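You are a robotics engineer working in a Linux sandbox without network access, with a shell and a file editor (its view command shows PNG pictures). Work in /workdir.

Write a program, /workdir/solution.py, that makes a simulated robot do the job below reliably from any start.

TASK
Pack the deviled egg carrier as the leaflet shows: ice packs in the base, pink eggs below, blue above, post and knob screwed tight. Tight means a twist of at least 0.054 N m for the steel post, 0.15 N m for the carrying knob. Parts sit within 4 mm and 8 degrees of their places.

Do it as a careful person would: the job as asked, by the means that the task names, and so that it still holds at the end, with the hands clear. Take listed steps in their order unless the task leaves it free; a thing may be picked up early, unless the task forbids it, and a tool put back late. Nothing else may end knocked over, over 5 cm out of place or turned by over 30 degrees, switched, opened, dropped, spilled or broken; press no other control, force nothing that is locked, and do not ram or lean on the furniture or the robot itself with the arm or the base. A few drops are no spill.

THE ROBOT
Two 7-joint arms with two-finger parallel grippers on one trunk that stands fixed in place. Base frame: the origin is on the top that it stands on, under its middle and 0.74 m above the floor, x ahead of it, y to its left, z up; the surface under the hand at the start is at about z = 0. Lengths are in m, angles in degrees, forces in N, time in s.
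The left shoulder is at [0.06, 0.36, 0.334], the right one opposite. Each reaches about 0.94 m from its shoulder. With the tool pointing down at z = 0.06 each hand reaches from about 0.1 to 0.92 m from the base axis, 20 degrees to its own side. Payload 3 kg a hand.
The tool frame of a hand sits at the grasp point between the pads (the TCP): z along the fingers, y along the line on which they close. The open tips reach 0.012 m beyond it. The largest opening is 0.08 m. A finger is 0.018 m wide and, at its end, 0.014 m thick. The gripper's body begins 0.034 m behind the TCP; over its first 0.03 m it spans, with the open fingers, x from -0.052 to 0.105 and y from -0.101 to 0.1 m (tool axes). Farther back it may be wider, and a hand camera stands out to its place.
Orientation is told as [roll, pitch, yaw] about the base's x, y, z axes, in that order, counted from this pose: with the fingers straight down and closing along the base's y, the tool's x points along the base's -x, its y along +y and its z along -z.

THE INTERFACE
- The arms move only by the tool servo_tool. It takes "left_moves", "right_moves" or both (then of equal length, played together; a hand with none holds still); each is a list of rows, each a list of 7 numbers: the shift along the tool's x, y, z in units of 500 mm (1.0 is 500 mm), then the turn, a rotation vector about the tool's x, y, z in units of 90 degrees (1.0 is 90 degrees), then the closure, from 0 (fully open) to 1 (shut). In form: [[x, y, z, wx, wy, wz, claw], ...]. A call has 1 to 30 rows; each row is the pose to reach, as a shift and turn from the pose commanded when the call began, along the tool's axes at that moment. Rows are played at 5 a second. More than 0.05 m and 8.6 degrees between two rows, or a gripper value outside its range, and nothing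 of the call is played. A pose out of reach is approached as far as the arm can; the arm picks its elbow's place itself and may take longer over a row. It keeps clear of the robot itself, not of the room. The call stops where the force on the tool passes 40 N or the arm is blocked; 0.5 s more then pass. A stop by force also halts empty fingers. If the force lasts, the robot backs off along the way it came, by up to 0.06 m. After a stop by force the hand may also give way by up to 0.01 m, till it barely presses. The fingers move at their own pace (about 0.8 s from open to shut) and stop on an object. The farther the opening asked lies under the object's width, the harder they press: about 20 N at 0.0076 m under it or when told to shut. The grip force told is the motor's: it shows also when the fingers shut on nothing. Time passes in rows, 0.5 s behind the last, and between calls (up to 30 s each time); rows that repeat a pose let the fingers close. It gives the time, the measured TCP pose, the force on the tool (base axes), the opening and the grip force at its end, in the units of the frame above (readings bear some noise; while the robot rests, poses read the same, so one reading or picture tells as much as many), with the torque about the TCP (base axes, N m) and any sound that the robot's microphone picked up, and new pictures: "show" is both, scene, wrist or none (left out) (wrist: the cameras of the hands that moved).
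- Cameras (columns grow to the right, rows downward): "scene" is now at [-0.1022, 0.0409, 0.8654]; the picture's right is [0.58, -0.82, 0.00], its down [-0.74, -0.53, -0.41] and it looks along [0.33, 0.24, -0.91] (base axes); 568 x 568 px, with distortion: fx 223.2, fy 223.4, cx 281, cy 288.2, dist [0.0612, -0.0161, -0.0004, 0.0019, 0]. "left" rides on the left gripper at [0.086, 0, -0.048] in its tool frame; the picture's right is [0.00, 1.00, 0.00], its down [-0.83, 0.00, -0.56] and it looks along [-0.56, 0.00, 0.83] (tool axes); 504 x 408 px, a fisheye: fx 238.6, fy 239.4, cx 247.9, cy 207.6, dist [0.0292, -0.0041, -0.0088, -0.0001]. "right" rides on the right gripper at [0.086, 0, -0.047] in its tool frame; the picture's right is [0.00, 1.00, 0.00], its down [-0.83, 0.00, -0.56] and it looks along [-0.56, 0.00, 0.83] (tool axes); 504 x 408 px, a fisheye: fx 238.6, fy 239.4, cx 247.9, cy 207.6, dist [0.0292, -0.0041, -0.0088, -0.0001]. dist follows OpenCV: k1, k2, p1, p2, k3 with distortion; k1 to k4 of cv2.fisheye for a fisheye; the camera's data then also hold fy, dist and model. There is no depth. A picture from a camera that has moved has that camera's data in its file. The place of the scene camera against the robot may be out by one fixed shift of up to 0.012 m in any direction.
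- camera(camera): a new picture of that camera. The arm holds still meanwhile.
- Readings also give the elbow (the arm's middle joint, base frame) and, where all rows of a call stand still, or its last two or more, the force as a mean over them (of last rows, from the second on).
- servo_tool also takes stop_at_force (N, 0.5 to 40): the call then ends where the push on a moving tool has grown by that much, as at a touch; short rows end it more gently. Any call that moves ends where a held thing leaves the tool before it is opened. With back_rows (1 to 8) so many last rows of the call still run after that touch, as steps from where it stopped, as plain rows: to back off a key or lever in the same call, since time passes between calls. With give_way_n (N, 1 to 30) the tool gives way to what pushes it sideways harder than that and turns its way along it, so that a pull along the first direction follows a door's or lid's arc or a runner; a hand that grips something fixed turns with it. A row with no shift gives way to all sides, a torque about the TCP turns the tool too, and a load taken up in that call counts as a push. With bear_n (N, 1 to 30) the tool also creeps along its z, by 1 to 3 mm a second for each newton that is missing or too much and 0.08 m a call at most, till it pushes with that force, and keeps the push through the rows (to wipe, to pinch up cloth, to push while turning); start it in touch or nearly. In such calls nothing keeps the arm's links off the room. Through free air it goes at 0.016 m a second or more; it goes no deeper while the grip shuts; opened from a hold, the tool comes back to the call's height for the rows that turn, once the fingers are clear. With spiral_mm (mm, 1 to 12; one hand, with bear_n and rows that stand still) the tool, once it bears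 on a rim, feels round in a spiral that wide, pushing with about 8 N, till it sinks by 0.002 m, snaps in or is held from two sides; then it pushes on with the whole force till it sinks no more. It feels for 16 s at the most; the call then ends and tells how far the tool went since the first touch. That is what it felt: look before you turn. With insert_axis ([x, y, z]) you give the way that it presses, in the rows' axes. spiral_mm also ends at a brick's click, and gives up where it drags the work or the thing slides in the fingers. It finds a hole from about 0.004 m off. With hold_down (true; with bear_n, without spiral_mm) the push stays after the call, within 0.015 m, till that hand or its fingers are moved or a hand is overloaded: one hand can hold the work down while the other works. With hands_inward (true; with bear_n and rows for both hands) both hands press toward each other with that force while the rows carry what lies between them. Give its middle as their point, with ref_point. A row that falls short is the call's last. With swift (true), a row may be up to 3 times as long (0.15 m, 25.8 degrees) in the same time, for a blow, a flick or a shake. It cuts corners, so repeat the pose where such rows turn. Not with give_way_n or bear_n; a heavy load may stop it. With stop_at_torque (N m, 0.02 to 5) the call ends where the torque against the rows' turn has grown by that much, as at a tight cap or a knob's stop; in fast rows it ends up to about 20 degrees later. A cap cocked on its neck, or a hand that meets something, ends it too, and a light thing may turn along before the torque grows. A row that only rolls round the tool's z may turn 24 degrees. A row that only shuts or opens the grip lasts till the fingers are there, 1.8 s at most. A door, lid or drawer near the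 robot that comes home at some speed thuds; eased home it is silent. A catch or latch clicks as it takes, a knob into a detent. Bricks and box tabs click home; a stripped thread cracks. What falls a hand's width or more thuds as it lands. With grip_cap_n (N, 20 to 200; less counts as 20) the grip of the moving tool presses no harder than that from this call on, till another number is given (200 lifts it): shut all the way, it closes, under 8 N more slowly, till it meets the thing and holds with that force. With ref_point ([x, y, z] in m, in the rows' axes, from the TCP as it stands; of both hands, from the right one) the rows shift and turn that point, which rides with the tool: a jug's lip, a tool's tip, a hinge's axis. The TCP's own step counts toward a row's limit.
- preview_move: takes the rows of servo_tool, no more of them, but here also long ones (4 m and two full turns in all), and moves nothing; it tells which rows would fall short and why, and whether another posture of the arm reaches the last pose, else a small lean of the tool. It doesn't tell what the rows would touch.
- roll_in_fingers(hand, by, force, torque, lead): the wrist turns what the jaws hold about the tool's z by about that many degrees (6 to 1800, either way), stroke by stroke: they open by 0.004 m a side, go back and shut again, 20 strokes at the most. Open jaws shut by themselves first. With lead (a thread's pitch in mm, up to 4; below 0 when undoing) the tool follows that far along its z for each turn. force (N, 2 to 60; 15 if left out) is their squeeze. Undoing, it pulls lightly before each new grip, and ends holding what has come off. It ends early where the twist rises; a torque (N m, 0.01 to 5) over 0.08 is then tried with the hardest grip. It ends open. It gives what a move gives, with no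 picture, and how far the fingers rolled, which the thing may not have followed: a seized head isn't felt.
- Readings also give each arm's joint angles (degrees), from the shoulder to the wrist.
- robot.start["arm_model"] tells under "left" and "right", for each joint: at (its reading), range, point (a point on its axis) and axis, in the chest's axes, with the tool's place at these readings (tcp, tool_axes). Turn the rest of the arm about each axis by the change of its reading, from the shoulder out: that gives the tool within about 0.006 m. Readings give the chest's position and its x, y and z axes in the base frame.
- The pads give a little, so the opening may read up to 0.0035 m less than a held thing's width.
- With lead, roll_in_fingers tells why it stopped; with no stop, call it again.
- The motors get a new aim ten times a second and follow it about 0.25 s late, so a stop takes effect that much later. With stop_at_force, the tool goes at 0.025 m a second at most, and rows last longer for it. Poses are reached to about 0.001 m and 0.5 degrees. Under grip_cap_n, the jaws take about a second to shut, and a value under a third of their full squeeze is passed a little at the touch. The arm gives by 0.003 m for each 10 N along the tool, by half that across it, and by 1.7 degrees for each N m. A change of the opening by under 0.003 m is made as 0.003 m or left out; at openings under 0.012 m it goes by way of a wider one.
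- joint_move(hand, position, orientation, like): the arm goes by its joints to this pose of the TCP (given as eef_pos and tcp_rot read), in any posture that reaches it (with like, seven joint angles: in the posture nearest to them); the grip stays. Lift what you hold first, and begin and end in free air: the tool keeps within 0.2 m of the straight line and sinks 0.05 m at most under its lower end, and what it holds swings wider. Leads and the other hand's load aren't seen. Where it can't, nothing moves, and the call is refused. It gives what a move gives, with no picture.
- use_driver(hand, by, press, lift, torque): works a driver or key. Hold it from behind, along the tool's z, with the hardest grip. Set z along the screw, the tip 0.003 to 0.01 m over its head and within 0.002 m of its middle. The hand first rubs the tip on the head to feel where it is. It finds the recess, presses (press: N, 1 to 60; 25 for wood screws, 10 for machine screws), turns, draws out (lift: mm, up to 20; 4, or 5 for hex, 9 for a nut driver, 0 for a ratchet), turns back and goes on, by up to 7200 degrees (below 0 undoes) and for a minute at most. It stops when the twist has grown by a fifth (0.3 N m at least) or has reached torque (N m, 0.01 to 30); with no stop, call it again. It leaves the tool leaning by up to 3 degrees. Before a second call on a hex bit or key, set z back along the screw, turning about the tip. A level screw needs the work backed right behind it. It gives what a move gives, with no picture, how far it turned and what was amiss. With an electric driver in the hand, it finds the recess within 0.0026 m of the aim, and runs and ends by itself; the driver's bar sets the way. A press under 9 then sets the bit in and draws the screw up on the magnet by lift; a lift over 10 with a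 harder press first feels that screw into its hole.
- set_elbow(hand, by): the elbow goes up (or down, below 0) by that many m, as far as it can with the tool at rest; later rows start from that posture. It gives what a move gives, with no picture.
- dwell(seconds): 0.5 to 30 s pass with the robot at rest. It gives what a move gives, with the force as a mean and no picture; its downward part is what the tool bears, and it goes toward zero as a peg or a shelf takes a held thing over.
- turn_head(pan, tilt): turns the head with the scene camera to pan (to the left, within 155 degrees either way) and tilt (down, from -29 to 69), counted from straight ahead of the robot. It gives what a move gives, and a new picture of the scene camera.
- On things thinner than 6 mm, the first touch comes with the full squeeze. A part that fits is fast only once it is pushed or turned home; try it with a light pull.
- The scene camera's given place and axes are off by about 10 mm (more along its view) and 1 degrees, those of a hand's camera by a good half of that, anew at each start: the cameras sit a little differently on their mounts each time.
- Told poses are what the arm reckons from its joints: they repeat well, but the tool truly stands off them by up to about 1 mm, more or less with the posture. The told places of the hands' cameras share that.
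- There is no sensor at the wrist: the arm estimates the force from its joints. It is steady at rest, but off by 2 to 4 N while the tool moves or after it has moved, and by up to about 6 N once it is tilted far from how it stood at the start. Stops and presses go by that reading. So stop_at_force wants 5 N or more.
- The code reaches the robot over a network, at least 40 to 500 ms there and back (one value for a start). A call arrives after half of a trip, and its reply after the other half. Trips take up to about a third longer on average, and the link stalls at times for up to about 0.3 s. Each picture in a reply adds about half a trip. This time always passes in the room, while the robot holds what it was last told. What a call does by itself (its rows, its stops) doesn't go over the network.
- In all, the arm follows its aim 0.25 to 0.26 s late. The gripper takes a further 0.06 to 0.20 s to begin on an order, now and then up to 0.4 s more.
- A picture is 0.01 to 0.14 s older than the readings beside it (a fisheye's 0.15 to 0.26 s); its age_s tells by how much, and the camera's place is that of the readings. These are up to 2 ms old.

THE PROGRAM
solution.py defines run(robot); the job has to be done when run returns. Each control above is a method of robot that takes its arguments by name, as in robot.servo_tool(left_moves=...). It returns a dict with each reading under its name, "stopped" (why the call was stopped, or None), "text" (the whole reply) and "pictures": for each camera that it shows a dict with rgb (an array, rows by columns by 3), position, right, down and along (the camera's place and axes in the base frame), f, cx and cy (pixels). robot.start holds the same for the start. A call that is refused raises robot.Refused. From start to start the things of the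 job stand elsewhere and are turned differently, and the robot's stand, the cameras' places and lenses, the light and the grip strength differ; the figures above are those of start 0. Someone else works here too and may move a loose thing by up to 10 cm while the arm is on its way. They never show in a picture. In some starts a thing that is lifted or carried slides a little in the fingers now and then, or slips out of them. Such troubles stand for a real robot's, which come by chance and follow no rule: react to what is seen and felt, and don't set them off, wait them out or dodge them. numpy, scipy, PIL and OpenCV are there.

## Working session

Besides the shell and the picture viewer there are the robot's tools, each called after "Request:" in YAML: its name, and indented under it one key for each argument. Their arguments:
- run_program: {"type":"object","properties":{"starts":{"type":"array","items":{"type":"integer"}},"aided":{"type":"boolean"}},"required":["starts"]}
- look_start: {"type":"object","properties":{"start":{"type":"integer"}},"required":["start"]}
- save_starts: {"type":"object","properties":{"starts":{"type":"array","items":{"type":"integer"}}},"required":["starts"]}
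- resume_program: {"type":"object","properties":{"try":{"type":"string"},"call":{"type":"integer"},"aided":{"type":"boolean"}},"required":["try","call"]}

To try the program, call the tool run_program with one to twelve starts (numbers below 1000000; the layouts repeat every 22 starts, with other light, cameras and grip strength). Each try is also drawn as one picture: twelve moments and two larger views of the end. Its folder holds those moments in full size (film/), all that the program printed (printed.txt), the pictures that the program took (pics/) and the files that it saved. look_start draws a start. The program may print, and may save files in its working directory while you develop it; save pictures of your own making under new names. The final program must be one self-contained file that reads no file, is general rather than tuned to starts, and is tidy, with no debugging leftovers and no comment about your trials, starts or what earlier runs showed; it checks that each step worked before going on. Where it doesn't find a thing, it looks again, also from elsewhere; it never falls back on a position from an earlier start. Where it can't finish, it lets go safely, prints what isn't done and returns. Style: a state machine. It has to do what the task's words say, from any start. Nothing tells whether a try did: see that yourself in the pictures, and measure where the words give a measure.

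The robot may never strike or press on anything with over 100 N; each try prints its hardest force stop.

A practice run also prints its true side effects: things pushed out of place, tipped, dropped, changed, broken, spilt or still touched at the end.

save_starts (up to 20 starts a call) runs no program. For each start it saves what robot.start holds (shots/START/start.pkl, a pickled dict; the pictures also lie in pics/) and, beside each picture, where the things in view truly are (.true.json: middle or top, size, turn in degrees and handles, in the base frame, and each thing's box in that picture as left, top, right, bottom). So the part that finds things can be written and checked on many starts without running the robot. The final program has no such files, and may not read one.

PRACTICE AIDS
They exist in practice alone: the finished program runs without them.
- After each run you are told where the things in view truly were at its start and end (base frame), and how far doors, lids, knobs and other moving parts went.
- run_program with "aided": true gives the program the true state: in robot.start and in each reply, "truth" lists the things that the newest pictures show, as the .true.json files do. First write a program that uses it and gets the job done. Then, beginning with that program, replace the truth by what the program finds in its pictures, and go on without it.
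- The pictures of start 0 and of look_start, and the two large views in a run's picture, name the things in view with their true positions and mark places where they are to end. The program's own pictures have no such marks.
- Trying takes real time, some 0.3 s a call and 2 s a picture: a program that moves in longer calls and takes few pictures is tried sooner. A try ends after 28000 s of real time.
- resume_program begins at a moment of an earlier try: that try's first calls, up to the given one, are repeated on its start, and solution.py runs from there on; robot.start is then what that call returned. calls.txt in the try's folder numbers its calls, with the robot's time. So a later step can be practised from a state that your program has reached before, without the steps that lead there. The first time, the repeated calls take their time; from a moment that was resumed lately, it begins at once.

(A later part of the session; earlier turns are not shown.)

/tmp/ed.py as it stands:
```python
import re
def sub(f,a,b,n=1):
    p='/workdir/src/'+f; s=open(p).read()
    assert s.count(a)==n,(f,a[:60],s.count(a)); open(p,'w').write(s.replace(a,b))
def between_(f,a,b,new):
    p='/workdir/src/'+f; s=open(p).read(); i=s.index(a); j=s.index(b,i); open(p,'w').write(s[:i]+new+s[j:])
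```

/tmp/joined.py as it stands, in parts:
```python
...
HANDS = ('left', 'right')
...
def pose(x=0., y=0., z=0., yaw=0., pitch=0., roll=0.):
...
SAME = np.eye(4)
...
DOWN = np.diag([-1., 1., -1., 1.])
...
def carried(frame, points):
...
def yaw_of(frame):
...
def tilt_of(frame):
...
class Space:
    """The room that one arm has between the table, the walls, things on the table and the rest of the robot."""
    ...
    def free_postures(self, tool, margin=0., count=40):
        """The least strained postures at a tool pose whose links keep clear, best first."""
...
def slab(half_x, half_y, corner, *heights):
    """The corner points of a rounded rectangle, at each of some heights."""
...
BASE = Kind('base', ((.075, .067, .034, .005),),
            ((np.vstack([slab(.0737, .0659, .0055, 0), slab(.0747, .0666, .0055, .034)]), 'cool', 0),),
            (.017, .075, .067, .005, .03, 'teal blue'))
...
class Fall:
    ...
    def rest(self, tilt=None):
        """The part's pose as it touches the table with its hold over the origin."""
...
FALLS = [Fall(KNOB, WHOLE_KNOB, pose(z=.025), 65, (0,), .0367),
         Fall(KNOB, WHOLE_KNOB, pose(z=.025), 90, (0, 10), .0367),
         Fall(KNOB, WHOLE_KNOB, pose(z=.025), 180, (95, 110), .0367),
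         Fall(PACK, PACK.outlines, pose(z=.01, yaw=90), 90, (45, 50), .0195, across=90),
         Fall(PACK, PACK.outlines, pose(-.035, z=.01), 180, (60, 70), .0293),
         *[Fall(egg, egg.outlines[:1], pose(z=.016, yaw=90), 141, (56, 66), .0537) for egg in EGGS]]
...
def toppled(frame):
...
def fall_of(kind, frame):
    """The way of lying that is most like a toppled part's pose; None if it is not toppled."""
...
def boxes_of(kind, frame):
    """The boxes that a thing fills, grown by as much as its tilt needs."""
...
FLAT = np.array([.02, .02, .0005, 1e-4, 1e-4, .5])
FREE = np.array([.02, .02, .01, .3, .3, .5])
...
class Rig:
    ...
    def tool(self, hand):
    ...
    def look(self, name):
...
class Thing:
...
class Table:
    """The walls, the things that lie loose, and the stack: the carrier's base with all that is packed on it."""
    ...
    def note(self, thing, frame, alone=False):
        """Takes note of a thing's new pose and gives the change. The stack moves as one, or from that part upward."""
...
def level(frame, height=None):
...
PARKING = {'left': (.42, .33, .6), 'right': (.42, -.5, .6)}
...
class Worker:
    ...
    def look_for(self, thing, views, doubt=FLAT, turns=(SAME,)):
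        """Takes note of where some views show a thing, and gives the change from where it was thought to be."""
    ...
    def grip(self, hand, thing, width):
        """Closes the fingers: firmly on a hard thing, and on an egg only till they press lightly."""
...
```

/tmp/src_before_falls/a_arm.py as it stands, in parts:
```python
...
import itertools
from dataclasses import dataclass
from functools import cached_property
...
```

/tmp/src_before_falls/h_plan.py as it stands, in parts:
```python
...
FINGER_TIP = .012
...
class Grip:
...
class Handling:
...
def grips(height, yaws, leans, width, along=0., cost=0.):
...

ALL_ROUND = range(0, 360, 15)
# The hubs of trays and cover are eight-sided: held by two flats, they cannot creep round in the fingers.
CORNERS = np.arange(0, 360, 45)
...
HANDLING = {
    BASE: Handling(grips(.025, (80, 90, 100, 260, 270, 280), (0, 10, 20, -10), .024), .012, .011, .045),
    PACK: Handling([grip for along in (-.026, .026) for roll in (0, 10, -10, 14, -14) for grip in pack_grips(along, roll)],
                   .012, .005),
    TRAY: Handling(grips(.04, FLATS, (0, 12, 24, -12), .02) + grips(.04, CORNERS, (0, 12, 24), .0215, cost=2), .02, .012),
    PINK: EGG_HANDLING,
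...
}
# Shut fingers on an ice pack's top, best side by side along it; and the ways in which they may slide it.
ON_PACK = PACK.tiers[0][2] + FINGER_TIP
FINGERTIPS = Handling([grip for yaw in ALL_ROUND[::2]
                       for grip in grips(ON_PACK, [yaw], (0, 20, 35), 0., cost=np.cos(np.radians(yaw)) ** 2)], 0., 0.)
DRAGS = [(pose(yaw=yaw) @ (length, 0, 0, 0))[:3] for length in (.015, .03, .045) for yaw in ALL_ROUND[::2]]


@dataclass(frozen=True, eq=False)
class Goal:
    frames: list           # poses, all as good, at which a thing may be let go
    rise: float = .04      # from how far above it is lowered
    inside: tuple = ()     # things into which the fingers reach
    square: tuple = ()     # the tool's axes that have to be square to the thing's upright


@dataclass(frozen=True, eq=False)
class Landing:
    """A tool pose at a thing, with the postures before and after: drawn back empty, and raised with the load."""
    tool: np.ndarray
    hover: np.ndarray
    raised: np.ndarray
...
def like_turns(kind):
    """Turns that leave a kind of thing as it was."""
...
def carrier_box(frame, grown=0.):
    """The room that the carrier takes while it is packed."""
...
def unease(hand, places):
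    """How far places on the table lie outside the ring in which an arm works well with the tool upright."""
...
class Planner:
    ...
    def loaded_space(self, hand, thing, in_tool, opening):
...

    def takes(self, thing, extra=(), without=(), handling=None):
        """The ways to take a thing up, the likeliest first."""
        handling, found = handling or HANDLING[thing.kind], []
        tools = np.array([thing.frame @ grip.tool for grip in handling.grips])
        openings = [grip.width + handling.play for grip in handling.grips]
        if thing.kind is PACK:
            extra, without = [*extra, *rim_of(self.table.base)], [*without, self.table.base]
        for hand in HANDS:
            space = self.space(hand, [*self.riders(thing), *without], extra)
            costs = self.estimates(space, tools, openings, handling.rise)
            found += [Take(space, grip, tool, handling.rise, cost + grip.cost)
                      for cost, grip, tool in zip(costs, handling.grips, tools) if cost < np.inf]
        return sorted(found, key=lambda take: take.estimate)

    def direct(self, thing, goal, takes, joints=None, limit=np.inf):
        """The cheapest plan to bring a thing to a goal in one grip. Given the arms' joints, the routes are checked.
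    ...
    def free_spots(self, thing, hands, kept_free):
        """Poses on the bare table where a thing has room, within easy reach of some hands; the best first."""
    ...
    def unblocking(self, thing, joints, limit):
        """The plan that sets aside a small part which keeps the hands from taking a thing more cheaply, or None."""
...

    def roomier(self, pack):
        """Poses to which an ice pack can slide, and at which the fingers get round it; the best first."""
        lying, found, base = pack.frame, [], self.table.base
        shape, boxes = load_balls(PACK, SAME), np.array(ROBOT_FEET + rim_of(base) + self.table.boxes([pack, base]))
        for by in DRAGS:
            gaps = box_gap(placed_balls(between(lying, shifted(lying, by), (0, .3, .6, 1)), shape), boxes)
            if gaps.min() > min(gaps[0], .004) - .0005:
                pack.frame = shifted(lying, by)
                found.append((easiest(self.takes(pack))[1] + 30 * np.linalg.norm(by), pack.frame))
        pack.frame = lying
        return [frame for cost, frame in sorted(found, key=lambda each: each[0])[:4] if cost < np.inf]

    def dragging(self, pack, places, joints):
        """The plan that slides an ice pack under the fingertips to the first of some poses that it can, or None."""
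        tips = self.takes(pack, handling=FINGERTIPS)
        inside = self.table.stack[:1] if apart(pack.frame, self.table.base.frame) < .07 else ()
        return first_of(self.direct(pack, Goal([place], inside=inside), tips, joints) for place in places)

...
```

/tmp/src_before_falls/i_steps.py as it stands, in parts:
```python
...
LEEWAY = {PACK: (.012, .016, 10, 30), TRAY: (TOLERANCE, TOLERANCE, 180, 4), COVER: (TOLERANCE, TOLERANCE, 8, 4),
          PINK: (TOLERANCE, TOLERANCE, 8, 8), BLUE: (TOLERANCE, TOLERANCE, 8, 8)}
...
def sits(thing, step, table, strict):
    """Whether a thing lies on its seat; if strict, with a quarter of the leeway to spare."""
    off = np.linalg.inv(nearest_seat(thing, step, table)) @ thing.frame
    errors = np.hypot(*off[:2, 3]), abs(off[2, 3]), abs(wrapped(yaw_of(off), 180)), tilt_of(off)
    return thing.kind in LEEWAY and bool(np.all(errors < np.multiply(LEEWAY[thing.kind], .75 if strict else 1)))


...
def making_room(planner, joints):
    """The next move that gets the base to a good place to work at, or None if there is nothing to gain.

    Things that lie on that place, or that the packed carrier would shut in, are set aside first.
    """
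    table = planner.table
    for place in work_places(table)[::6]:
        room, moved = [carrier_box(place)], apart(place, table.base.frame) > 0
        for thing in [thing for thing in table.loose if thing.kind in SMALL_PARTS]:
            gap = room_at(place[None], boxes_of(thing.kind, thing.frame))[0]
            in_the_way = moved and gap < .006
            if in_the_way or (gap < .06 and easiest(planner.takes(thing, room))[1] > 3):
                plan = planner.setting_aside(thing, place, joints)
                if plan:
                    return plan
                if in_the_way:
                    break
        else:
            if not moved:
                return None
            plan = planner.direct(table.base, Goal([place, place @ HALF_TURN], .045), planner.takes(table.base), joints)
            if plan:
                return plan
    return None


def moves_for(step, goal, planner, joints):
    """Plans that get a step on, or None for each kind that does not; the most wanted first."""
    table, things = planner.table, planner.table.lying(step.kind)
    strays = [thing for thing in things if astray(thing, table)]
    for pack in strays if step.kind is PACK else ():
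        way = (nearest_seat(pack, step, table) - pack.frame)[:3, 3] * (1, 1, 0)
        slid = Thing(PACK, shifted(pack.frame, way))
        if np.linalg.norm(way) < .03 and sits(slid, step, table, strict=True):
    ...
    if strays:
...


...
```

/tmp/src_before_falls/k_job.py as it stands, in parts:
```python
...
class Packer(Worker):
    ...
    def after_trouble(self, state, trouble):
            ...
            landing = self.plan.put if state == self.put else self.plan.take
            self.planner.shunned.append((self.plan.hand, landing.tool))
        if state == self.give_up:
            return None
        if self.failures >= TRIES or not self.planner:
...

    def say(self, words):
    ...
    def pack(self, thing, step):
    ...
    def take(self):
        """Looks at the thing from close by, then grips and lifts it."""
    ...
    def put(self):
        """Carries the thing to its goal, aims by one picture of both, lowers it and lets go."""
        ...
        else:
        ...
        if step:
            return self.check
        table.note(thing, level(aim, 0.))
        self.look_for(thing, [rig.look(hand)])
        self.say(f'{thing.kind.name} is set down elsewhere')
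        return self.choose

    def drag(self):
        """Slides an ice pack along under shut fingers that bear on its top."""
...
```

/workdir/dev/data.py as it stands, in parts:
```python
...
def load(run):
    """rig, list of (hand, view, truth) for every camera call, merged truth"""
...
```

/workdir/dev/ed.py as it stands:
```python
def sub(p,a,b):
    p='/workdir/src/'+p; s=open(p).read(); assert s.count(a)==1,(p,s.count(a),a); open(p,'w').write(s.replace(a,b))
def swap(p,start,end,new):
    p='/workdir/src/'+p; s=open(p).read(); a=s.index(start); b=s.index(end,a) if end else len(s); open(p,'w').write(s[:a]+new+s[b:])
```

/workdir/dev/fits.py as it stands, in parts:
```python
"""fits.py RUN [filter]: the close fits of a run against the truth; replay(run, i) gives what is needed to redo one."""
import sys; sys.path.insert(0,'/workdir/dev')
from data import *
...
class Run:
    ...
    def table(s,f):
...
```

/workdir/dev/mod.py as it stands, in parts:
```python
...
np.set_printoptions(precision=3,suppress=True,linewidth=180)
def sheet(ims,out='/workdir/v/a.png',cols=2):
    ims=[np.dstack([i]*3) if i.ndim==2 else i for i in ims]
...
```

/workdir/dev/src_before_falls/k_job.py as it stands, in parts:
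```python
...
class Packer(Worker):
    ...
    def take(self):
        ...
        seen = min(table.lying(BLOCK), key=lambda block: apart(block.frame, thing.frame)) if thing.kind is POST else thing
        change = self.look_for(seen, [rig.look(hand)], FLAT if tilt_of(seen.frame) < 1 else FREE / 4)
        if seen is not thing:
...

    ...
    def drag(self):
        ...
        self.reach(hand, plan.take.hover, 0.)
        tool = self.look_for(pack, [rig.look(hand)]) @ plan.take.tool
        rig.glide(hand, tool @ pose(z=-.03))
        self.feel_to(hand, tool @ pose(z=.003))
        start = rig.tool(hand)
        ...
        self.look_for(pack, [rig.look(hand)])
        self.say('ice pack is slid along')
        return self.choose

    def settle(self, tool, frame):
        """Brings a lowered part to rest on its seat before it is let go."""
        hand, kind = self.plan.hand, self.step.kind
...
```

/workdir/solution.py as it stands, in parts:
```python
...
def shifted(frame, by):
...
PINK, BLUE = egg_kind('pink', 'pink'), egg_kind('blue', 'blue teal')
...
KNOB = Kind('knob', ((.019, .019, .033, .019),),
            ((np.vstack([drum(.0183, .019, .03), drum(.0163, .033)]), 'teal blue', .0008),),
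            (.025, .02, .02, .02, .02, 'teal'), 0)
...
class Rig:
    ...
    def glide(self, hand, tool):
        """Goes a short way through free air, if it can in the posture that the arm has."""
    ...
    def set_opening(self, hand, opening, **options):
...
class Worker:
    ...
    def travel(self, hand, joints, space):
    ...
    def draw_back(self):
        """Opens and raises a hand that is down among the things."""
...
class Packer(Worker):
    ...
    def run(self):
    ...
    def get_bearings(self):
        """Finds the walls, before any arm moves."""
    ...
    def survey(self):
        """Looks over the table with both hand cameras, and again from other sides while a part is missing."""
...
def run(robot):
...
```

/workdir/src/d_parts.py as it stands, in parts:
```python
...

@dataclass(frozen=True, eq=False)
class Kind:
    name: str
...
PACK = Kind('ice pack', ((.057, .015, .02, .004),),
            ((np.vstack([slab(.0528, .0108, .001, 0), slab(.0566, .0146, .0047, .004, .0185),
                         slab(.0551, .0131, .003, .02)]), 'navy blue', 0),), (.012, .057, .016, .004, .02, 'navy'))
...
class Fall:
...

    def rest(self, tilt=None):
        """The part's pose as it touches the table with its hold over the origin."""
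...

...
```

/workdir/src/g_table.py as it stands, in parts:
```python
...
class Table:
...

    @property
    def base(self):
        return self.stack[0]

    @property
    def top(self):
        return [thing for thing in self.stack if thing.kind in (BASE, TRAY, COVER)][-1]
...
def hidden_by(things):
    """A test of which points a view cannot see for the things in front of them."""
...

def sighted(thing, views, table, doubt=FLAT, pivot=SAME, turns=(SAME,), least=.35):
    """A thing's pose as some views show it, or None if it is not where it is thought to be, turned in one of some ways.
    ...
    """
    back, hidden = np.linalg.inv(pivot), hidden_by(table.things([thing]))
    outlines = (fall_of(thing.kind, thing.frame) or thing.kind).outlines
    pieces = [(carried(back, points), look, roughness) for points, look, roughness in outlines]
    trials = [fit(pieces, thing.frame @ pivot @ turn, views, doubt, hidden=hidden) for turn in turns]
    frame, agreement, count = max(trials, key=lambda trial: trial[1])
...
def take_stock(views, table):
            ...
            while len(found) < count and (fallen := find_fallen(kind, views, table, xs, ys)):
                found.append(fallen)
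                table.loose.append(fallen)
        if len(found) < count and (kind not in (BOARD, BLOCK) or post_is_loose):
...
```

```bash
cd /workdir && cat > /tmp/e1.py <<'EOF'
import sys; sys.path.insert(0,'/workdir/dev')
from ed import *
sub('h_plan.py','''ALL_ROUND = range(0, 360, 15)
''','''def fallen_grips(fall):
    """Grips that lean about the line round which a part has toppled, so that the hand can turn it back."""
    ground, leans = fall.hold @ pose(pitch=-fall.tilt), range(-24, 25, 4) if fall.across else range(-55, 56, 10)
    return [Grip(ground @ pose(pitch=lean) @ pose(yaw=half + fall.across) @ DOWN @ pose(z=-back), fall.width,
                 (lean / 40) ** 2 + 150 * back)
            for lean in leans for half in (0, 180) for back in (0, .004, .008)]


ALL_ROUND = range(0, 360, 15)
''')
sub('h_plan.py','''        tools = np.array([thing.frame @ grip.tool for grip in handling.grips])
        openings = [grip.width + handling.play for grip in handling.grips]
''','''        options = fallen_grips(fall) if (fall := fall_of(thing.kind, thing.frame)) else handling.grips
        tools = np.array([thing.frame @ grip.tool for grip in options])
        openings = [grip.width + handling.play for grip in options]
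''')
sub('h_plan.py','''for cost, grip, tool in zip(costs, handling.grips, tools) if cost < np.inf]''','''for cost, grip, tool in zip(costs, options, tools) if cost < np.inf]''')
sub('h_plan.py','''    def roomier(self, pack):''','''    def righting(self, thing, joints):
        """The plan that lets a toppled part go where it falls upright or less toppled; failing that, one that makes room."""
        lying, fall = thing.frame, fall_of(thing.kind, thing.frame)
        hands = [min(HANDS, key=lambda hand: unease(hand, lying[:3, 3]))]
        spots = self.free_spots(thing, hands, [carrier_box(self.table.base.frame, .03)])[:6]
        places = [spot @ turn @ pose(yaw=yaw_of(fall.hold)) for spot in spots for turn in like_turns(thing.kind)]
        for left in fall.lefts + (fall.tilt,) if places else ():
            for turn in like_turns(thing.kind) if fall.tilt == 180 else [SAME]:
                thing.frame = lying @ turn
                plan = self.direct(thing, Goal([place @ fall.rest(left) for place in places]), self.takes(thing), joints)
                if plan:
                    return plan
        return self.unblocking(thing, joints, np.inf)

    def roomier(self, pack):''')
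sub('i_steps.py','''    table, things = planner.table, planner.table.lying(step.kind)
''','''    table = planner.table
    yield from (planner.righting(thing, joints) for thing in table.lying(step.kind) if toppled(thing.frame))
    things = [thing for thing in table.lying(step.kind) if not toppled(thing.frame)]
''')
sub('i_steps.py','''    return thing.kind in LEEWAY and bool(np.all(errors < np.multiply(LEEWAY[thing.kind], .75 if strict else 1)))''',
'''    leeway = np.multiply(LEEWAY.get(thing.kind, 0), .75 if strict else 1)
    return not toppled(off) and bool(np.all(errors < leeway))''')
sub('k_job.py','''            self.planner.shunned.append((self.plan.hand, landing.tool))
''','''            self.planner.shunned.append((self.plan.hand, landing.tool))
            self.table.mishandled.add(self.plan.thing.kind)
''')
sub('k_job.py','''            return self.check
        table.note(thing, level(aim, 0.))
''','''            return self.check
        if toppled(aim) or tilt_of(aim) > 9:
            table.mishandled.add(thing.kind)
            self.say(f'{thing.kind.name} is turned over')
            return self.survey
        table.note(thing, level(aim, 0.))
''')
EOF
python3 /tmp/e1.py && ./build.sh && cat > dev/t_right.py <<'EOF'
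import sys,time; sys.path.insert(0,'/workdir/dev')
from fits import *
for d in sorted(glob.glob('/workdir/runs/054*')):
    loose,base,walls,stands,clutter=pickle.load(open(d+'/table.pkl','rb'))
    t=Table(walls); t.stands,t.clutter=stands,clutter; t.loose=[Thing(KIND[k],f) for k,f in loose]; t.stack=[Thing(BASE,base)]
    parked={h:Space(h,walls,[]).free_postures(pose(*PARKING[h])@DOWN,.01)[0] for h in HANDS}; P=Planner(t,parked)
    for x in t.loose:
        if toppled(x.frame):
            t0=time.process_time(); fall=fall_of(x.kind,x.frame); p=P.righting(x,parked)
            s=f"{d[-7:]} {x.kind.name:8s} {fall.tilt:3d} at {x.frame[:3,3].round(3)} "
            if p is None: s+='NONE'
            else:
                aim=p.put.tool@np.linalg.inv(p.grip.tool)
                s+=f"{p.hand} {p.thing.kind.name} left {np.degrees(np.arccos(aim[2,2].clip(-1,1))):.0f} take {tilt_of(p.take.tool):.0f} z{p.take.tool[2,3]:.3f} put {tilt_of(p.put.tool):.0f} z{p.put.tool[2,3]:.3f} gc {p.grip.cost:.1f} cost {p.cost:.1f} to {aim[:2,3].round(2)}"
            print(s,f'{time.process_time()-t0:.1f}s')
EOF
head -12 dev/fits.py; python3 dev/t_right.py
```

```text
2527 solution.py
"""fits.py RUN [filter]: the close fits of a run against the truth; replay(run, i) gives what is needed to redo one."""
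import sys; sys.path.insert(0,'/workdir/dev')
from data import *
from calls import rundir, getlog
NAME={v.name:k for k,v in KINDS.items()}; KIND={v.name:v for v in KINDS.values()}
def height(kind): return max(t[2] for t in kind.tiers)
def truth_of(log,i,kind,near):
    L=[t for t in log[i][2].get('truth') or [] if t['name']==NAME[kind.name]]
    return min(L,key=lambda t:np.linalg.norm(np.array(t['centre'])-near[:3,3])) if L else None
def err(kind,F,t):
    if F is None or t is None: return None
    c=(F@(0,0,height(kind)/2,1))[:3]; d=level(F)[:3,:3].T@(c-t['centre'])
_start0 ice pack  90 at [0.397 0.408 0.017] NONE 0.5s
_start0 pink egg 141 at [0.356 0.443 0.033] NONE 0.3s
_start1 ice pack 180 at [0.257 0.151 0.03 ] NONE 0.4s
_start1 knob     180 at [ 0.31  -0.02   0.037] right knob left 95 take 28 z0.019 put 60 z0.023 gc 1.6 cost 5.3 to [ 0.3  -0.16] 1.0s
start10 blue egg 141 at [0.242 0.654 0.035] left pink egg left 0 take 0 z0.029 put 0 z0.020 gc 1.3 cost 1.7 to [0.1  0.81] 5.1s
start15 ice pack  90 at [0.347 0.53  0.028] NONE 0.5s
start15 knob      90 at [0.114 0.099 0.018] NONE 0.2s
start16 ice pack  90 at [0.415 0.486 0.015] left ice pack left 90 take 2 z0.019 put 0 z0.019 gc 0.6 cost 1.0 to [0.39 0.79] 1.4s
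_start4 ice pack 180 at [0.348 0.439 0.044] left ice pack left 70 take 17 z0.048 put 85 z0.089 gc 1.6 cost 7.2 to [0.51 0.75] 1.1s
_start4 knob      65 at [0.317 0.219 0.012] NONE 0.4s
_start6 ice pack  90 at [0.357 0.566 0.048] left ice pack left 45 take 13 z0.057 put 29 z0.022 gc 1.4 cost 4.5 to [0.12 0.73] 1.8s
_start6 knob      65 at [0.315 0.241 0.008] left knob left 0 take 3 z0.023 put 60 z0.027 gc 0.6 cost 4.9 to [0.32 0.23] 2.1s
_start9 knob     180 at [ 0.469 -0.201  0.034] left knob left 110 take 46 z0.015 put 25 z0.026 gc 2.5 cost 5.1 to [ 0.4  -0.19] 2.1s
_start9 blue egg 141 at [0.311 0.268 0.035] right blue egg left 141 take 6 z0.031 put 5 z0.023 gc 1.2 cost 1.7 to [0.46 0.06] 1.5s
```

```bash
cd /workdir && cat > dev/t_right2.py <<'EOF'
import sys,time; sys.path.insert(0,'/workdir/dev')
from fits import *
import matplotlib; matplotlib.use('Agg'); import matplotlib.pyplot as plt
fig,axs=plt.subplots(2,4,figsize=(20,11))
for d,ax in zip(sorted(glob.glob('/workdir/runs/054*')),axs.flat):
    loose,base,walls,stands,clutter=pickle.load(open(d+'/table.pkl','rb'))
    t=Table(walls); t.stands,t.clutter=stands,clutter; t.loose=[Thing(KIND[k],f) for k,f in loose]; t.stack=[Thing(BASE,base)]
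    parked={h:Space(h,walls,[]).free_postures(pose(*PARKING[h])@DOWN,.01)[0] for h in HANDS}; P=Planner(t,parked)
    for x in t.things():
        for b in boxes_of(x.kind,x.frame):
            pts=carried(pose(b[0],b[1],0,np.degrees(b[2])),slab(b[3],b[4],b[5],0)); ax.fill(pts[:,0],pts[:,1],alpha=.3,color='r' if toppled(x.frame) else 'b')
        ax.text(*x.frame[:2,3],x.kind.name[:5],fontsize=8)
    for b in t.clutter+t.stands:
        pts=carried(pose(b[0],b[1],0,np.degrees(b[2])),slab(b[3],b[4],b[5],0)); ax.fill(pts[:,0],pts[:,1],alpha=.2,color='k')
    ax.set_aspect(1); ax.set_xlim(base[0,3]-.3,base[0,3]+.3); ax.set_ylim(base[1,3]-.35,base[1,3]+.35); ax.set_title(d[-7:])
    for x in t.loose:
        if toppled(x.frame):
            T=P.takes(x); A=P.takes(x,without=[y for y in t.things() if y is not x])
            f=lambda T:sorted({round(tilt_of(k.tool)) for k in T})
            print(d[-7:],x.kind.name,fall_of(x.kind,x.frame).tilt,len(T),f(T),'alone',len(A),f(A))
plt.tight_layout(); plt.savefig('/workdir/v/a.png',dpi=75)
EOF
python3 dev/t_right2.py
```

```text
Traceback (most recent call last):
  File "/workdir/dev/t_right2.py", line 3, in <module>
    import matplotlib; matplotlib.use('Agg'); import matplotlib.pyplot as plt
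    ^^^^^^^^^^^^^^^^^
ModuleNotFoundError: No module named 'matplotlib'
```

View /workdir/v/a.png

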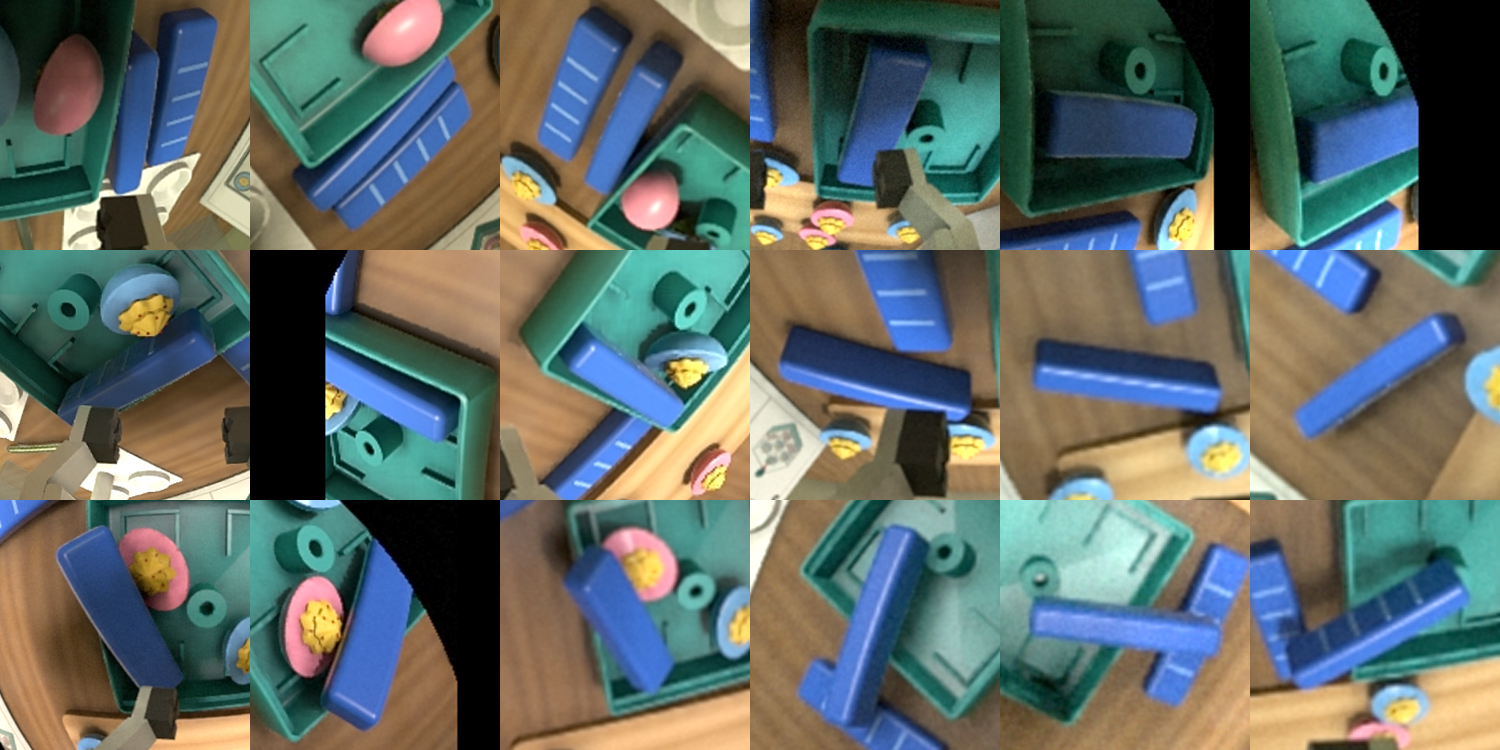

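```bash
cd /workdir && cat > dev/t_right2.py <<'EOF'
import sys,time; sys.path.insert(0,'/workdir/dev')
from fits import *
ims=[]
for d in sorted(glob.glob('/workdir/runs/054*')):
    loose,base,walls,stands,clutter=pickle.load(open(d+'/table.pkl','rb'))
    t=Table(walls); t.stands,t.clutter=stands,clutter; t.loose=[Thing(KIND[k],f) for k,f in loose]; t.stack=[Thing(BASE,base)]
    parked={h:Space(h,walls,[]).free_postures(pose(*PARKING[h])@DOWN,.01)[0] for h in HANDS}; P=Planner(t,parked)
    im=np.full((400,400,3),255,np.uint8); px=lambda p:(200-(p[...,[1,0]]-base[[1,0],3])*700).round().astype(np.int32)
    poly=lambda b:px(carried(pose(b[0],b[1],0,np.degrees(b[2])),slab(b[3],b[4],b[5],0)))
    for b in t.clutter+t.stands: cv2.polylines(im,[poly(b)],True,(150,150,150))
    for x in t.things():
        for b in boxes_of(x.kind,x.frame): cv2.polylines(im,[poly(b)],True,(0,0,255) if toppled(x.frame) else (255,0,0))
    cv2.putText(im,d[-7:],(5,15),0,.5,(0,0,0)); ims.append(im)
    for x in t.loose:
        if toppled(x.frame):
            T=P.takes(x); A=P.takes(x,without=[y for y in t.things() if y is not x])
            f=lambda T:sorted({round(tilt_of(k.tool)) for k in T})
            print(d[-7:],x.kind.name,fall_of(x.kind,x.frame).tilt,len(T),f(T),'alone',len(A),f(A))
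cv2.imwrite('/workdir/v/a.png',np.vstack([np.hstack(ims[:4]),np.hstack(ims[4:])]))
EOF
python3 dev/t_right2.py
```

```text
_start0 ice pack 90 0 [] alone 0 []
_start0 pink egg 141 0 [] alone 1 [57]
_start1 ice pack 180 0 [] alone 0 []
_start1 knob 180 46 [3, 8, 12, 18, 22, 28, 38] alone 72 [3, 8, 12, 18, 22, 28, 32, 38, 42, 48, 52]
start10 blue egg 141 0 [] alone 59 [4, 7, 13, 17, 23, 27, 33, 37, 43, 47, 53, 57]
start15 ice pack 90 0 [] alone 0 []
start15 knob 90 0 [] alone 0 []
start16 ice pack 90 28 [2, 6, 10, 14] alone 46 [2, 6, 10, 14, 18, 22, 26]
_start4 ice pack 180 0 [] alone 0 []
_start4 knob 65 0 [] alone 66 [5, 15, 25, 35, 45]
_start6 ice pack 90 64 [4, 6, 9, 13, 16, 17, 20, 21, 25, 28] alone 68 [4, 6, 9, 13, 16, 17, 20, 21, 25, 28]
_start6 knob 65 72 [3, 7, 13, 17, 27, 37, 47, 57] alone 92 [3, 7, 13, 17, 23, 27, 33, 37, 43, 47, 57]
_start9 knob 180 6 [26, 36, 46] alone 35 [5, 6, 15, 16, 24, 26, 34, 36, 44, 46]
_start9 blue egg 141 46 [6, 7, 15, 16, 25, 26, 36] alone 100 [6, 7, 15, 16, 25, 26, 34, 36, 44, 54]
```

View /workdir/v/a.png

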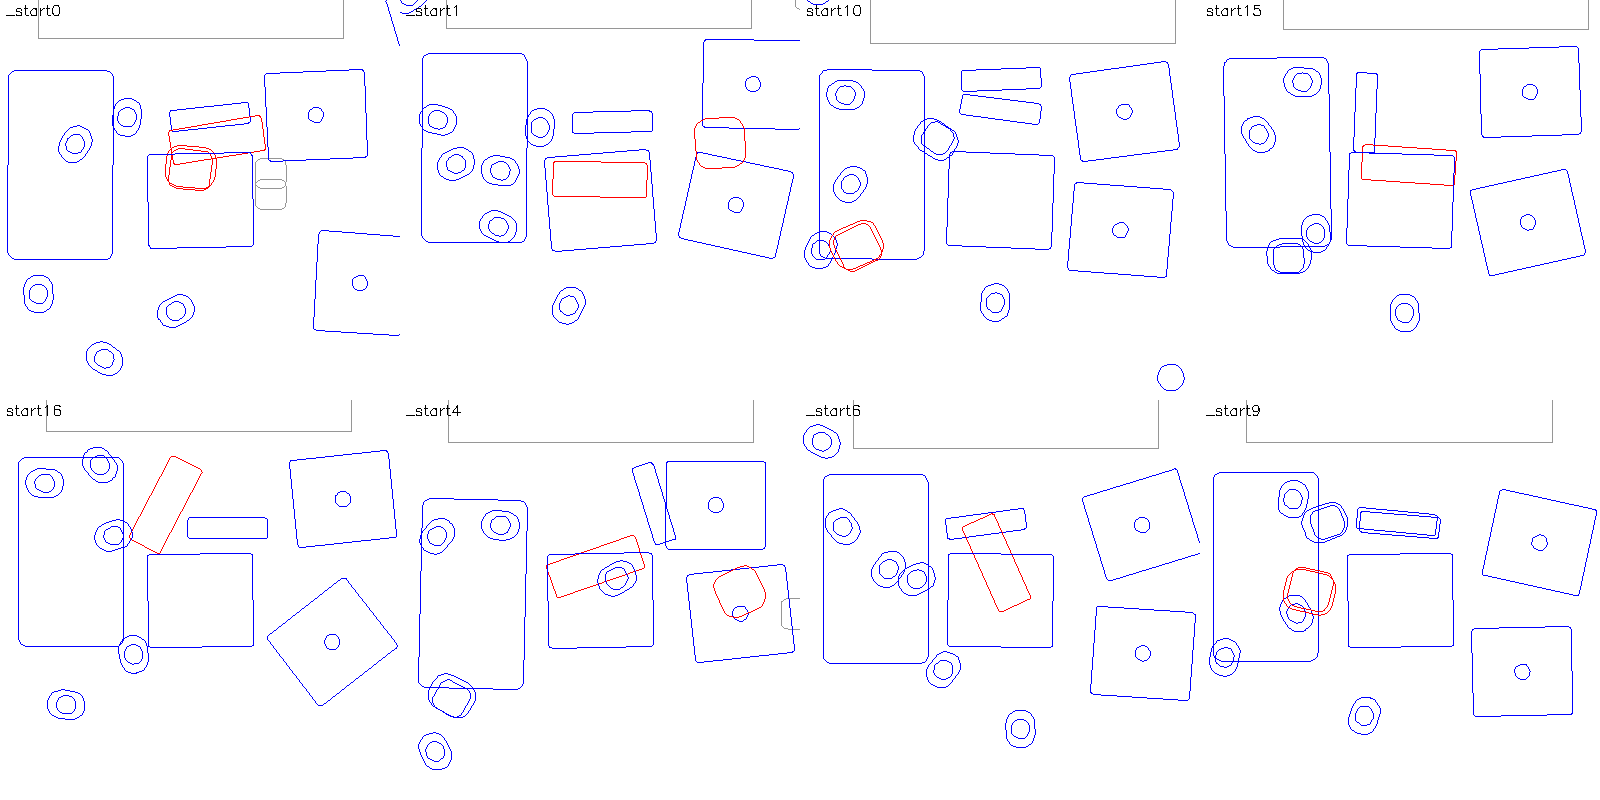

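```bash
cd /workdir && cat > /tmp/e2.py <<'EOF'
import sys; sys.path.insert(0,'/workdir/dev')
from ed import *
sub('d_parts.py','''    def rest(self, tilt=None):''','''    @property
    def ground(self):
        """The pose in the part that is level, at its hold, while it lies so."""
        return self.hold @ pose(pitch=-self.tilt)

    def rest(self, tilt=None):''')
swap('h_plan.py','def fallen_grips(fall):','ALL_ROUND = range','''def fallen_grips(fall):
    """Grips that lean about the line round which a part has toppled, so that the hand can turn it back."""
    leans, places = (range(-24, 25, 4), (0, -.035, .035)) if fall.across else (range(-55, 56, 10), (0,))
    return [Grip(fall.ground @ pose(y=along, pitch=lean) @ pose(yaw=half + fall.across) @ DOWN @ pose(z=-back),
                 fall.width, (lean / 40) ** 2 + 150 * back + 15 * abs(along))
            for lean, along, half, back in itertools.product(leans, places, (0, 180), (0, .004, .008))]


''')
sub('h_plan.py','''    def takes(self, thing, extra=(), without=(), handling=None):
        """The ways to take a thing up, the likeliest first."""
        handling, found = handling or HANDLING[thing.kind], []
        options = fallen_grips(fall) if (fall := fall_of(thing.kind, thing.frame)) else handling.grips
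''','''    def takes(self, thing, extra=(), without=(), handling=None):
        """The ways to take a thing up, the likeliest first."""
        handling, found = handling or handling_of(thing), []
''')
sub('h_plan.py','''for grip in options])
        openings = [grip.width + handling.play for grip in options]''','''for grip in handling.grips])
        openings = [grip.width + handling.play for grip in handling.grips]''')
sub('h_plan.py','zip(costs, options, tools)','zip(costs, handling.grips, tools)')
swap('h_plan.py','# Shut fingers on an ice pack','@dataclass(frozen=True, eq=False)\nclass Goal','''ON_PACK = PACK.tiers[0][2] + FINGER_TIP
DRAGS = [(pose(yaw=yaw) @ (length, 0, 0, 0))[:3] for length in (.015, .03, .045) for yaw in ALL_ROUND[::2]]


def handling_of(thing):
    handling, fall = HANDLING[thing.kind], fall_of(thing.kind, thing.frame)
    return replace(handling, grips=fallen_grips(fall)) if fall else handling


def fingertips_on(pack):
    """Shut fingers on the upper face of an ice pack, best side by side along it."""
    _, half_width, height, _ = PACK.tiers[0]
    side = 90 * round(np.degrees(np.arctan2(*pack.frame[2, 1:3])) / 90)
    face = pose(z=height / 2, roll=-side) @ pose(z=half_width if side % 180 else height / 2)
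    return Handling([replace(grip, tool=face @ grip.tool) for yaw in ALL_ROUND[::2]
                     for grip in grips(FINGER_TIP, [yaw], (0, 20, 35), 0., cost=np.cos(np.radians(yaw)) ** 2)], 0., 0.)


''')
sub('h_plan.py','handling=FINGERTIPS','handling=fingertips_on(pack)')
sub('h_plan.py','''        return self.unblocking(thing, joints, np.inf)
''','''        slid = self.dragging(thing, self.roomier(thing), joints) if thing.kind is PACK else None
        return slid or self.unblocking(thing, joints, np.inf)
''')
sub('a_arm.py','from dataclasses import dataclass','from dataclasses import dataclass, replace')
sub('g_table.py','''def sighted(thing, views, table, doubt=FLAT, pivot=SAME, turns=(SAME,), least=.35):''','''def sighted(thing, views, table, doubt=FLAT, pivot=SAME, turns=(SAME,), least=.35):''')
sub('g_table.py','''    back, hidden = np.linalg.inv(pivot), hidden_by(table.things([thing]))
    outlines = (fall_of(thing.kind, thing.frame) or thing.kind).outlines
    pieces = [(carried(back, points), look, roughness) for points, look, roughness in outlines]
''','''    fall, hidden = fall_of(thing.kind, thing.frame), hidden_by(table.things([thing]))
    pivot = fall.ground if fall and pivot is SAME else pivot
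    back = np.linalg.inv(pivot)
    pieces = [(carried(back, points), look, roughness) for points, look, roughness in (fall or thing.kind).outlines]
''')
sub('k_job.py','''FLAT if tilt_of(seen.frame) < 1 else FREE / 4)''','''FLAT if tilt_of(seen.frame) < 1 or toppled(seen.frame) else FREE / 4)''')
sub('k_job.py','''        self.look_for(pack, [rig.look(hand)])
        self.say('ice pack is slid along')
        return self.choose''','''        self.say('ice pack is slid along')
        if toppled(pack.frame):
            return self.survey
        self.look_for(pack, [rig.look(hand)])
        return self.choose''')
sub('g_table.py','''                found.append(fallen)
''','''                table.mishandled.add(kind)
                found.append(fallen)
''')
sub('k_job.py','''            table.mishandled.add(thing.kind)
            self.say(f'{thing.kind.name} is turned over')''','''            self.say(f'{thing.kind.name} is turned over')''')
EOF
python3 /tmp/e2.py && ./build.sh && python3 dev/t_right.py; python3 - <<'EOF'
import sys; sys.path.insert(0,'/workdir/dev')
from fits import *
for F in (pose(),pose(roll=90),pose(roll=-90),pose(pitch=180),pose(roll=180)):
    print((F@fingertips_on(Thing(PACK,F)).grips[0].tool-F@pose(z=.01))[:3,3].round(4), (F@fingertips_on(Thing(PACK,F)).grips[0].tool)[:3,2].round(2))
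EOF
```

```text
2546 solution.py
_start0 ice pack  90 at [0.397 0.408 0.017] NONE 2.6s
_start0 pink egg 141 at [0.356 0.443 0.033] NONE 0.3s
_start1 ice pack 180 at [0.257 0.151 0.03 ] NONE 0.4s
_start1 knob     180 at [ 0.31  -0.02   0.037] right knob left 95 take 28 z0.019 put 60 z0.023 gc 1.6 cost 5.3 to [ 0.3  -0.16] 1.2s
start10 blue egg 141 at [0.242 0.654 0.035] left pink egg left 0 take 0 z0.029 put 0 z0.020 gc 1.3 cost 1.7 to [0.1  0.81] 5.4s
start15 ice pack  90 at [0.347 0.53  0.028] left ice pack left 45 take 20 z0.037 put 21 z0.022 gc 2.1 cost 6.3 to [0.12 0.79] 1.5s
start15 knob      90 at [0.114 0.099 0.018] NONE 0.2s
start16 ice pack  90 at [0.415 0.486 0.015] left ice pack left 45 take 18 z0.022 put 29 z0.022 gc 1.9 cost 6.3 to [0.35 0.79] 1.8s
_start4 ice pack 180 at [0.348 0.439 0.044] left ice pack left 70 take 17 z0.048 put 85 z0.089 gc 1.6 cost 7.2 to [0.51 0.75] 0.9s
_start4 knob      65 at [0.317 0.219 0.012] NONE 0.3s
_start6 ice pack  90 at [0.357 0.566 0.048] left ice pack left 45 take 20 z0.059 put 21 z0.022 gc 2.1 cost 4.4 to [0.12 0.73] 4.0s
_start6 knob      65 at [0.315 0.241 0.008] left knob left 0 take 3 z0.023 put 60 z0.027 gc 0.6 cost 4.9 to [0.32 0.23] 2.7s
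_start9 knob     180 at [ 0.469 -0.201  0.034] left knob left 110 take 46 z0.015 put 25 z0.026 gc 2.5 cost 5.1 to [ 0.4  -0.19] 2.2s
_start9 blue egg 141 at [0.311 0.268 0.035] right blue egg left 141 take 6 z0.031 put 5 z0.023 gc 1.2 cost 1.7 to [0.46 0.06] 1.3s
[0.    0.    0.022] [ 0.  0. -1.]
[0.    0.    0.027] [ 0.  0. -1.]
[0.    0.    0.027] [ 0.  0. -1.]
[-0.     0.     0.022] [ 0. -0. -1.]
[ 0.    -0.     0.022] [ 0.  0. -1.]
```

```bash
cd /workdir && python3 - <<'EOF'
import sys; sys.path.insert(0,'/workdir/dev')
from ed import *
sub('h_plan.py','for length in (.015, .03, .045)','for length in (.008, .015, .03, .045)')
EOF
./build.sh; python3 dev/t_right.py | grep pack
cat > dev/q16.py <<'EOF'
def topple(p, kind, which, tilts, height):
    joints = lambda: {h: p.rig.joints(h) for h in HANDS}
    fall = [f for f in FALLS if f.kind is kind][which]
    for thing in p.table.lying(kind):
        if getattr(thing, 'dropped', 0): continue
        hands = [min(HANDS, key=lambda hand: unease(hand, thing.frame[:3, 3]))]
        spots = p.planner.free_spots(thing, hands, [carrier_box(p.table.base.frame, .03)])[:8]
        places = [spot @ turn @ pose(z=height, yaw=yaw_of(fall.hold)) for spot in spots for turn in like_turns(kind)]
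        for tilt in tilts:
            H = replace(HANDLING[kind], grips=fallen_grips(replace(fall, tilt=0, width=.0293 if kind is PACK else fall.width)))
            p.plan, p.step = p.planner.direct(thing, Goal([x @ fall.rest(tilt) for x in places], .02), p.planner.takes(thing, handling=H), joints()), None
            if p.plan is None: continue
            try:
                if p.take() != p.put: continue
                hand = p.plan.hand; p.travel(hand, p.plan.put.raised, p.loaded_space()); p.rig.set_opening(hand, p.plan.grip.width + .02); p.taken_at = None
                p.rig.glide(hand, shifted(p.rig.tool(hand), (0, 0, .05)))
            except Trouble as t:
                p.say('trouble ' + str(t)); p.draw_back(); return
            thing.dropped = 1; thing.frame = level(p.plan.put.tool @ np.linalg.inv(p.plan.grip.tool), 0.); return

def probe(p):
    p.get_bearings(); p.survey(); p.table.mishandled |= {KNOB, PINK, BLUE, PACK}
    for a in TOPPLE: topple(p, *a)
    truth = {}; look = p.rig.call
    def call(name, **k):
        r = look(name, **k)
        if name == 'camera' and 'truth' in r: truth['last'] = truth.get('last', []) + r['truth']
        return r
    p.rig.call = call; survey = p.survey
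    def survey_():
        truth.clear(); out = survey()
        T = sorted({(t['name'][:8], t['tilt'], *np.round(t['centre'][:2], 2).tolist()) for t in truth.get('last', []) if t.get('tilt', 0) > 12 and 'leaf' not in t['name']})
        p.say('trouble? true ' + ' '.join(f'{n[:4]}{a}' for n, a, x, y in T) + ' | seen ' + ' '.join(f'{t.kind.name[:4]}{np.degrees(np.arccos(t.frame[2,2].clip(-1,1))):.0f}' for t in p.table.loose if t.frame[2, 2] < .97))
        return out
    survey_.__name__ = 'survey'; p.survey = survey_; left = [12]
    def choose():
        left[0] -= 1
        for thing in p.table.loose if left[0] > 0 else ():
            if toppled(thing.frame):
                p.plan, p.step = p.planner.righting(thing, {h: p.rig.joints(h) for h in HANDS}), None
                if p.plan:
                    aim = p.plan.put.tool @ np.linalg.inv(p.plan.grip.tool)
                    p.say(f'trouble? RIGHT {p.plan.thing.kind.name} to {np.degrees(np.arccos(aim[2,2].clip(-1,1))):.0f} leans {tilt_of(p.plan.take.tool):.0f} {tilt_of(p.plan.put.tool):.0f}')
                    return p.take if p.plan.grip.width else p.drag
                p.say(f'trouble? NO PLAN {thing.kind.name}')
    choose.__name__ = 'choose'; p.choose = choose; p.get_bearings = survey_
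    p.run()
TOPPLE = [(KNOB, 0, (85, 70), .02), (PINK, 0, (100, 85), .04), (BLUE, 0, (100, 85), .06), (PACK, 1, (125, 110, 100), .0), (PACK, 0, (44, 40), .05)]
EOF
cat dev/q16.py >> solution.py
```

```text
2546 solution.py
_start0 ice pack  90 at [0.397 0.408 0.017] NONE 4.3s
_start1 ice pack 180 at [0.257 0.151 0.03 ] NONE 0.9s
start15 ice pack  90 at [0.347 0.53  0.028] left ice pack left 45 take 20 z0.037 put 21 z0.022 gc 2.1 cost 6.3 to [0.12 0.79] 1.1s
start16 ice pack  90 at [0.415 0.486 0.015] left ice pack left 45 take 18 z0.022 put 29 z0.022 gc 1.9 cost 6.3 to [0.35 0.79] 1.9s
_start4 ice pack 180 at [0.348 0.439 0.044] left ice pack left 70 take 17 z0.048 put 85 z0.089 gc 1.6 cost 7.2 to [0.51 0.75] 1.0s
_start6 ice pack  90 at [0.357 0.566 0.048] left ice pack left 45 take 20 z0.059 put 21 z0.022 gc 2.1 cost 4.4 to [0.12 0.73] 3.9s
```

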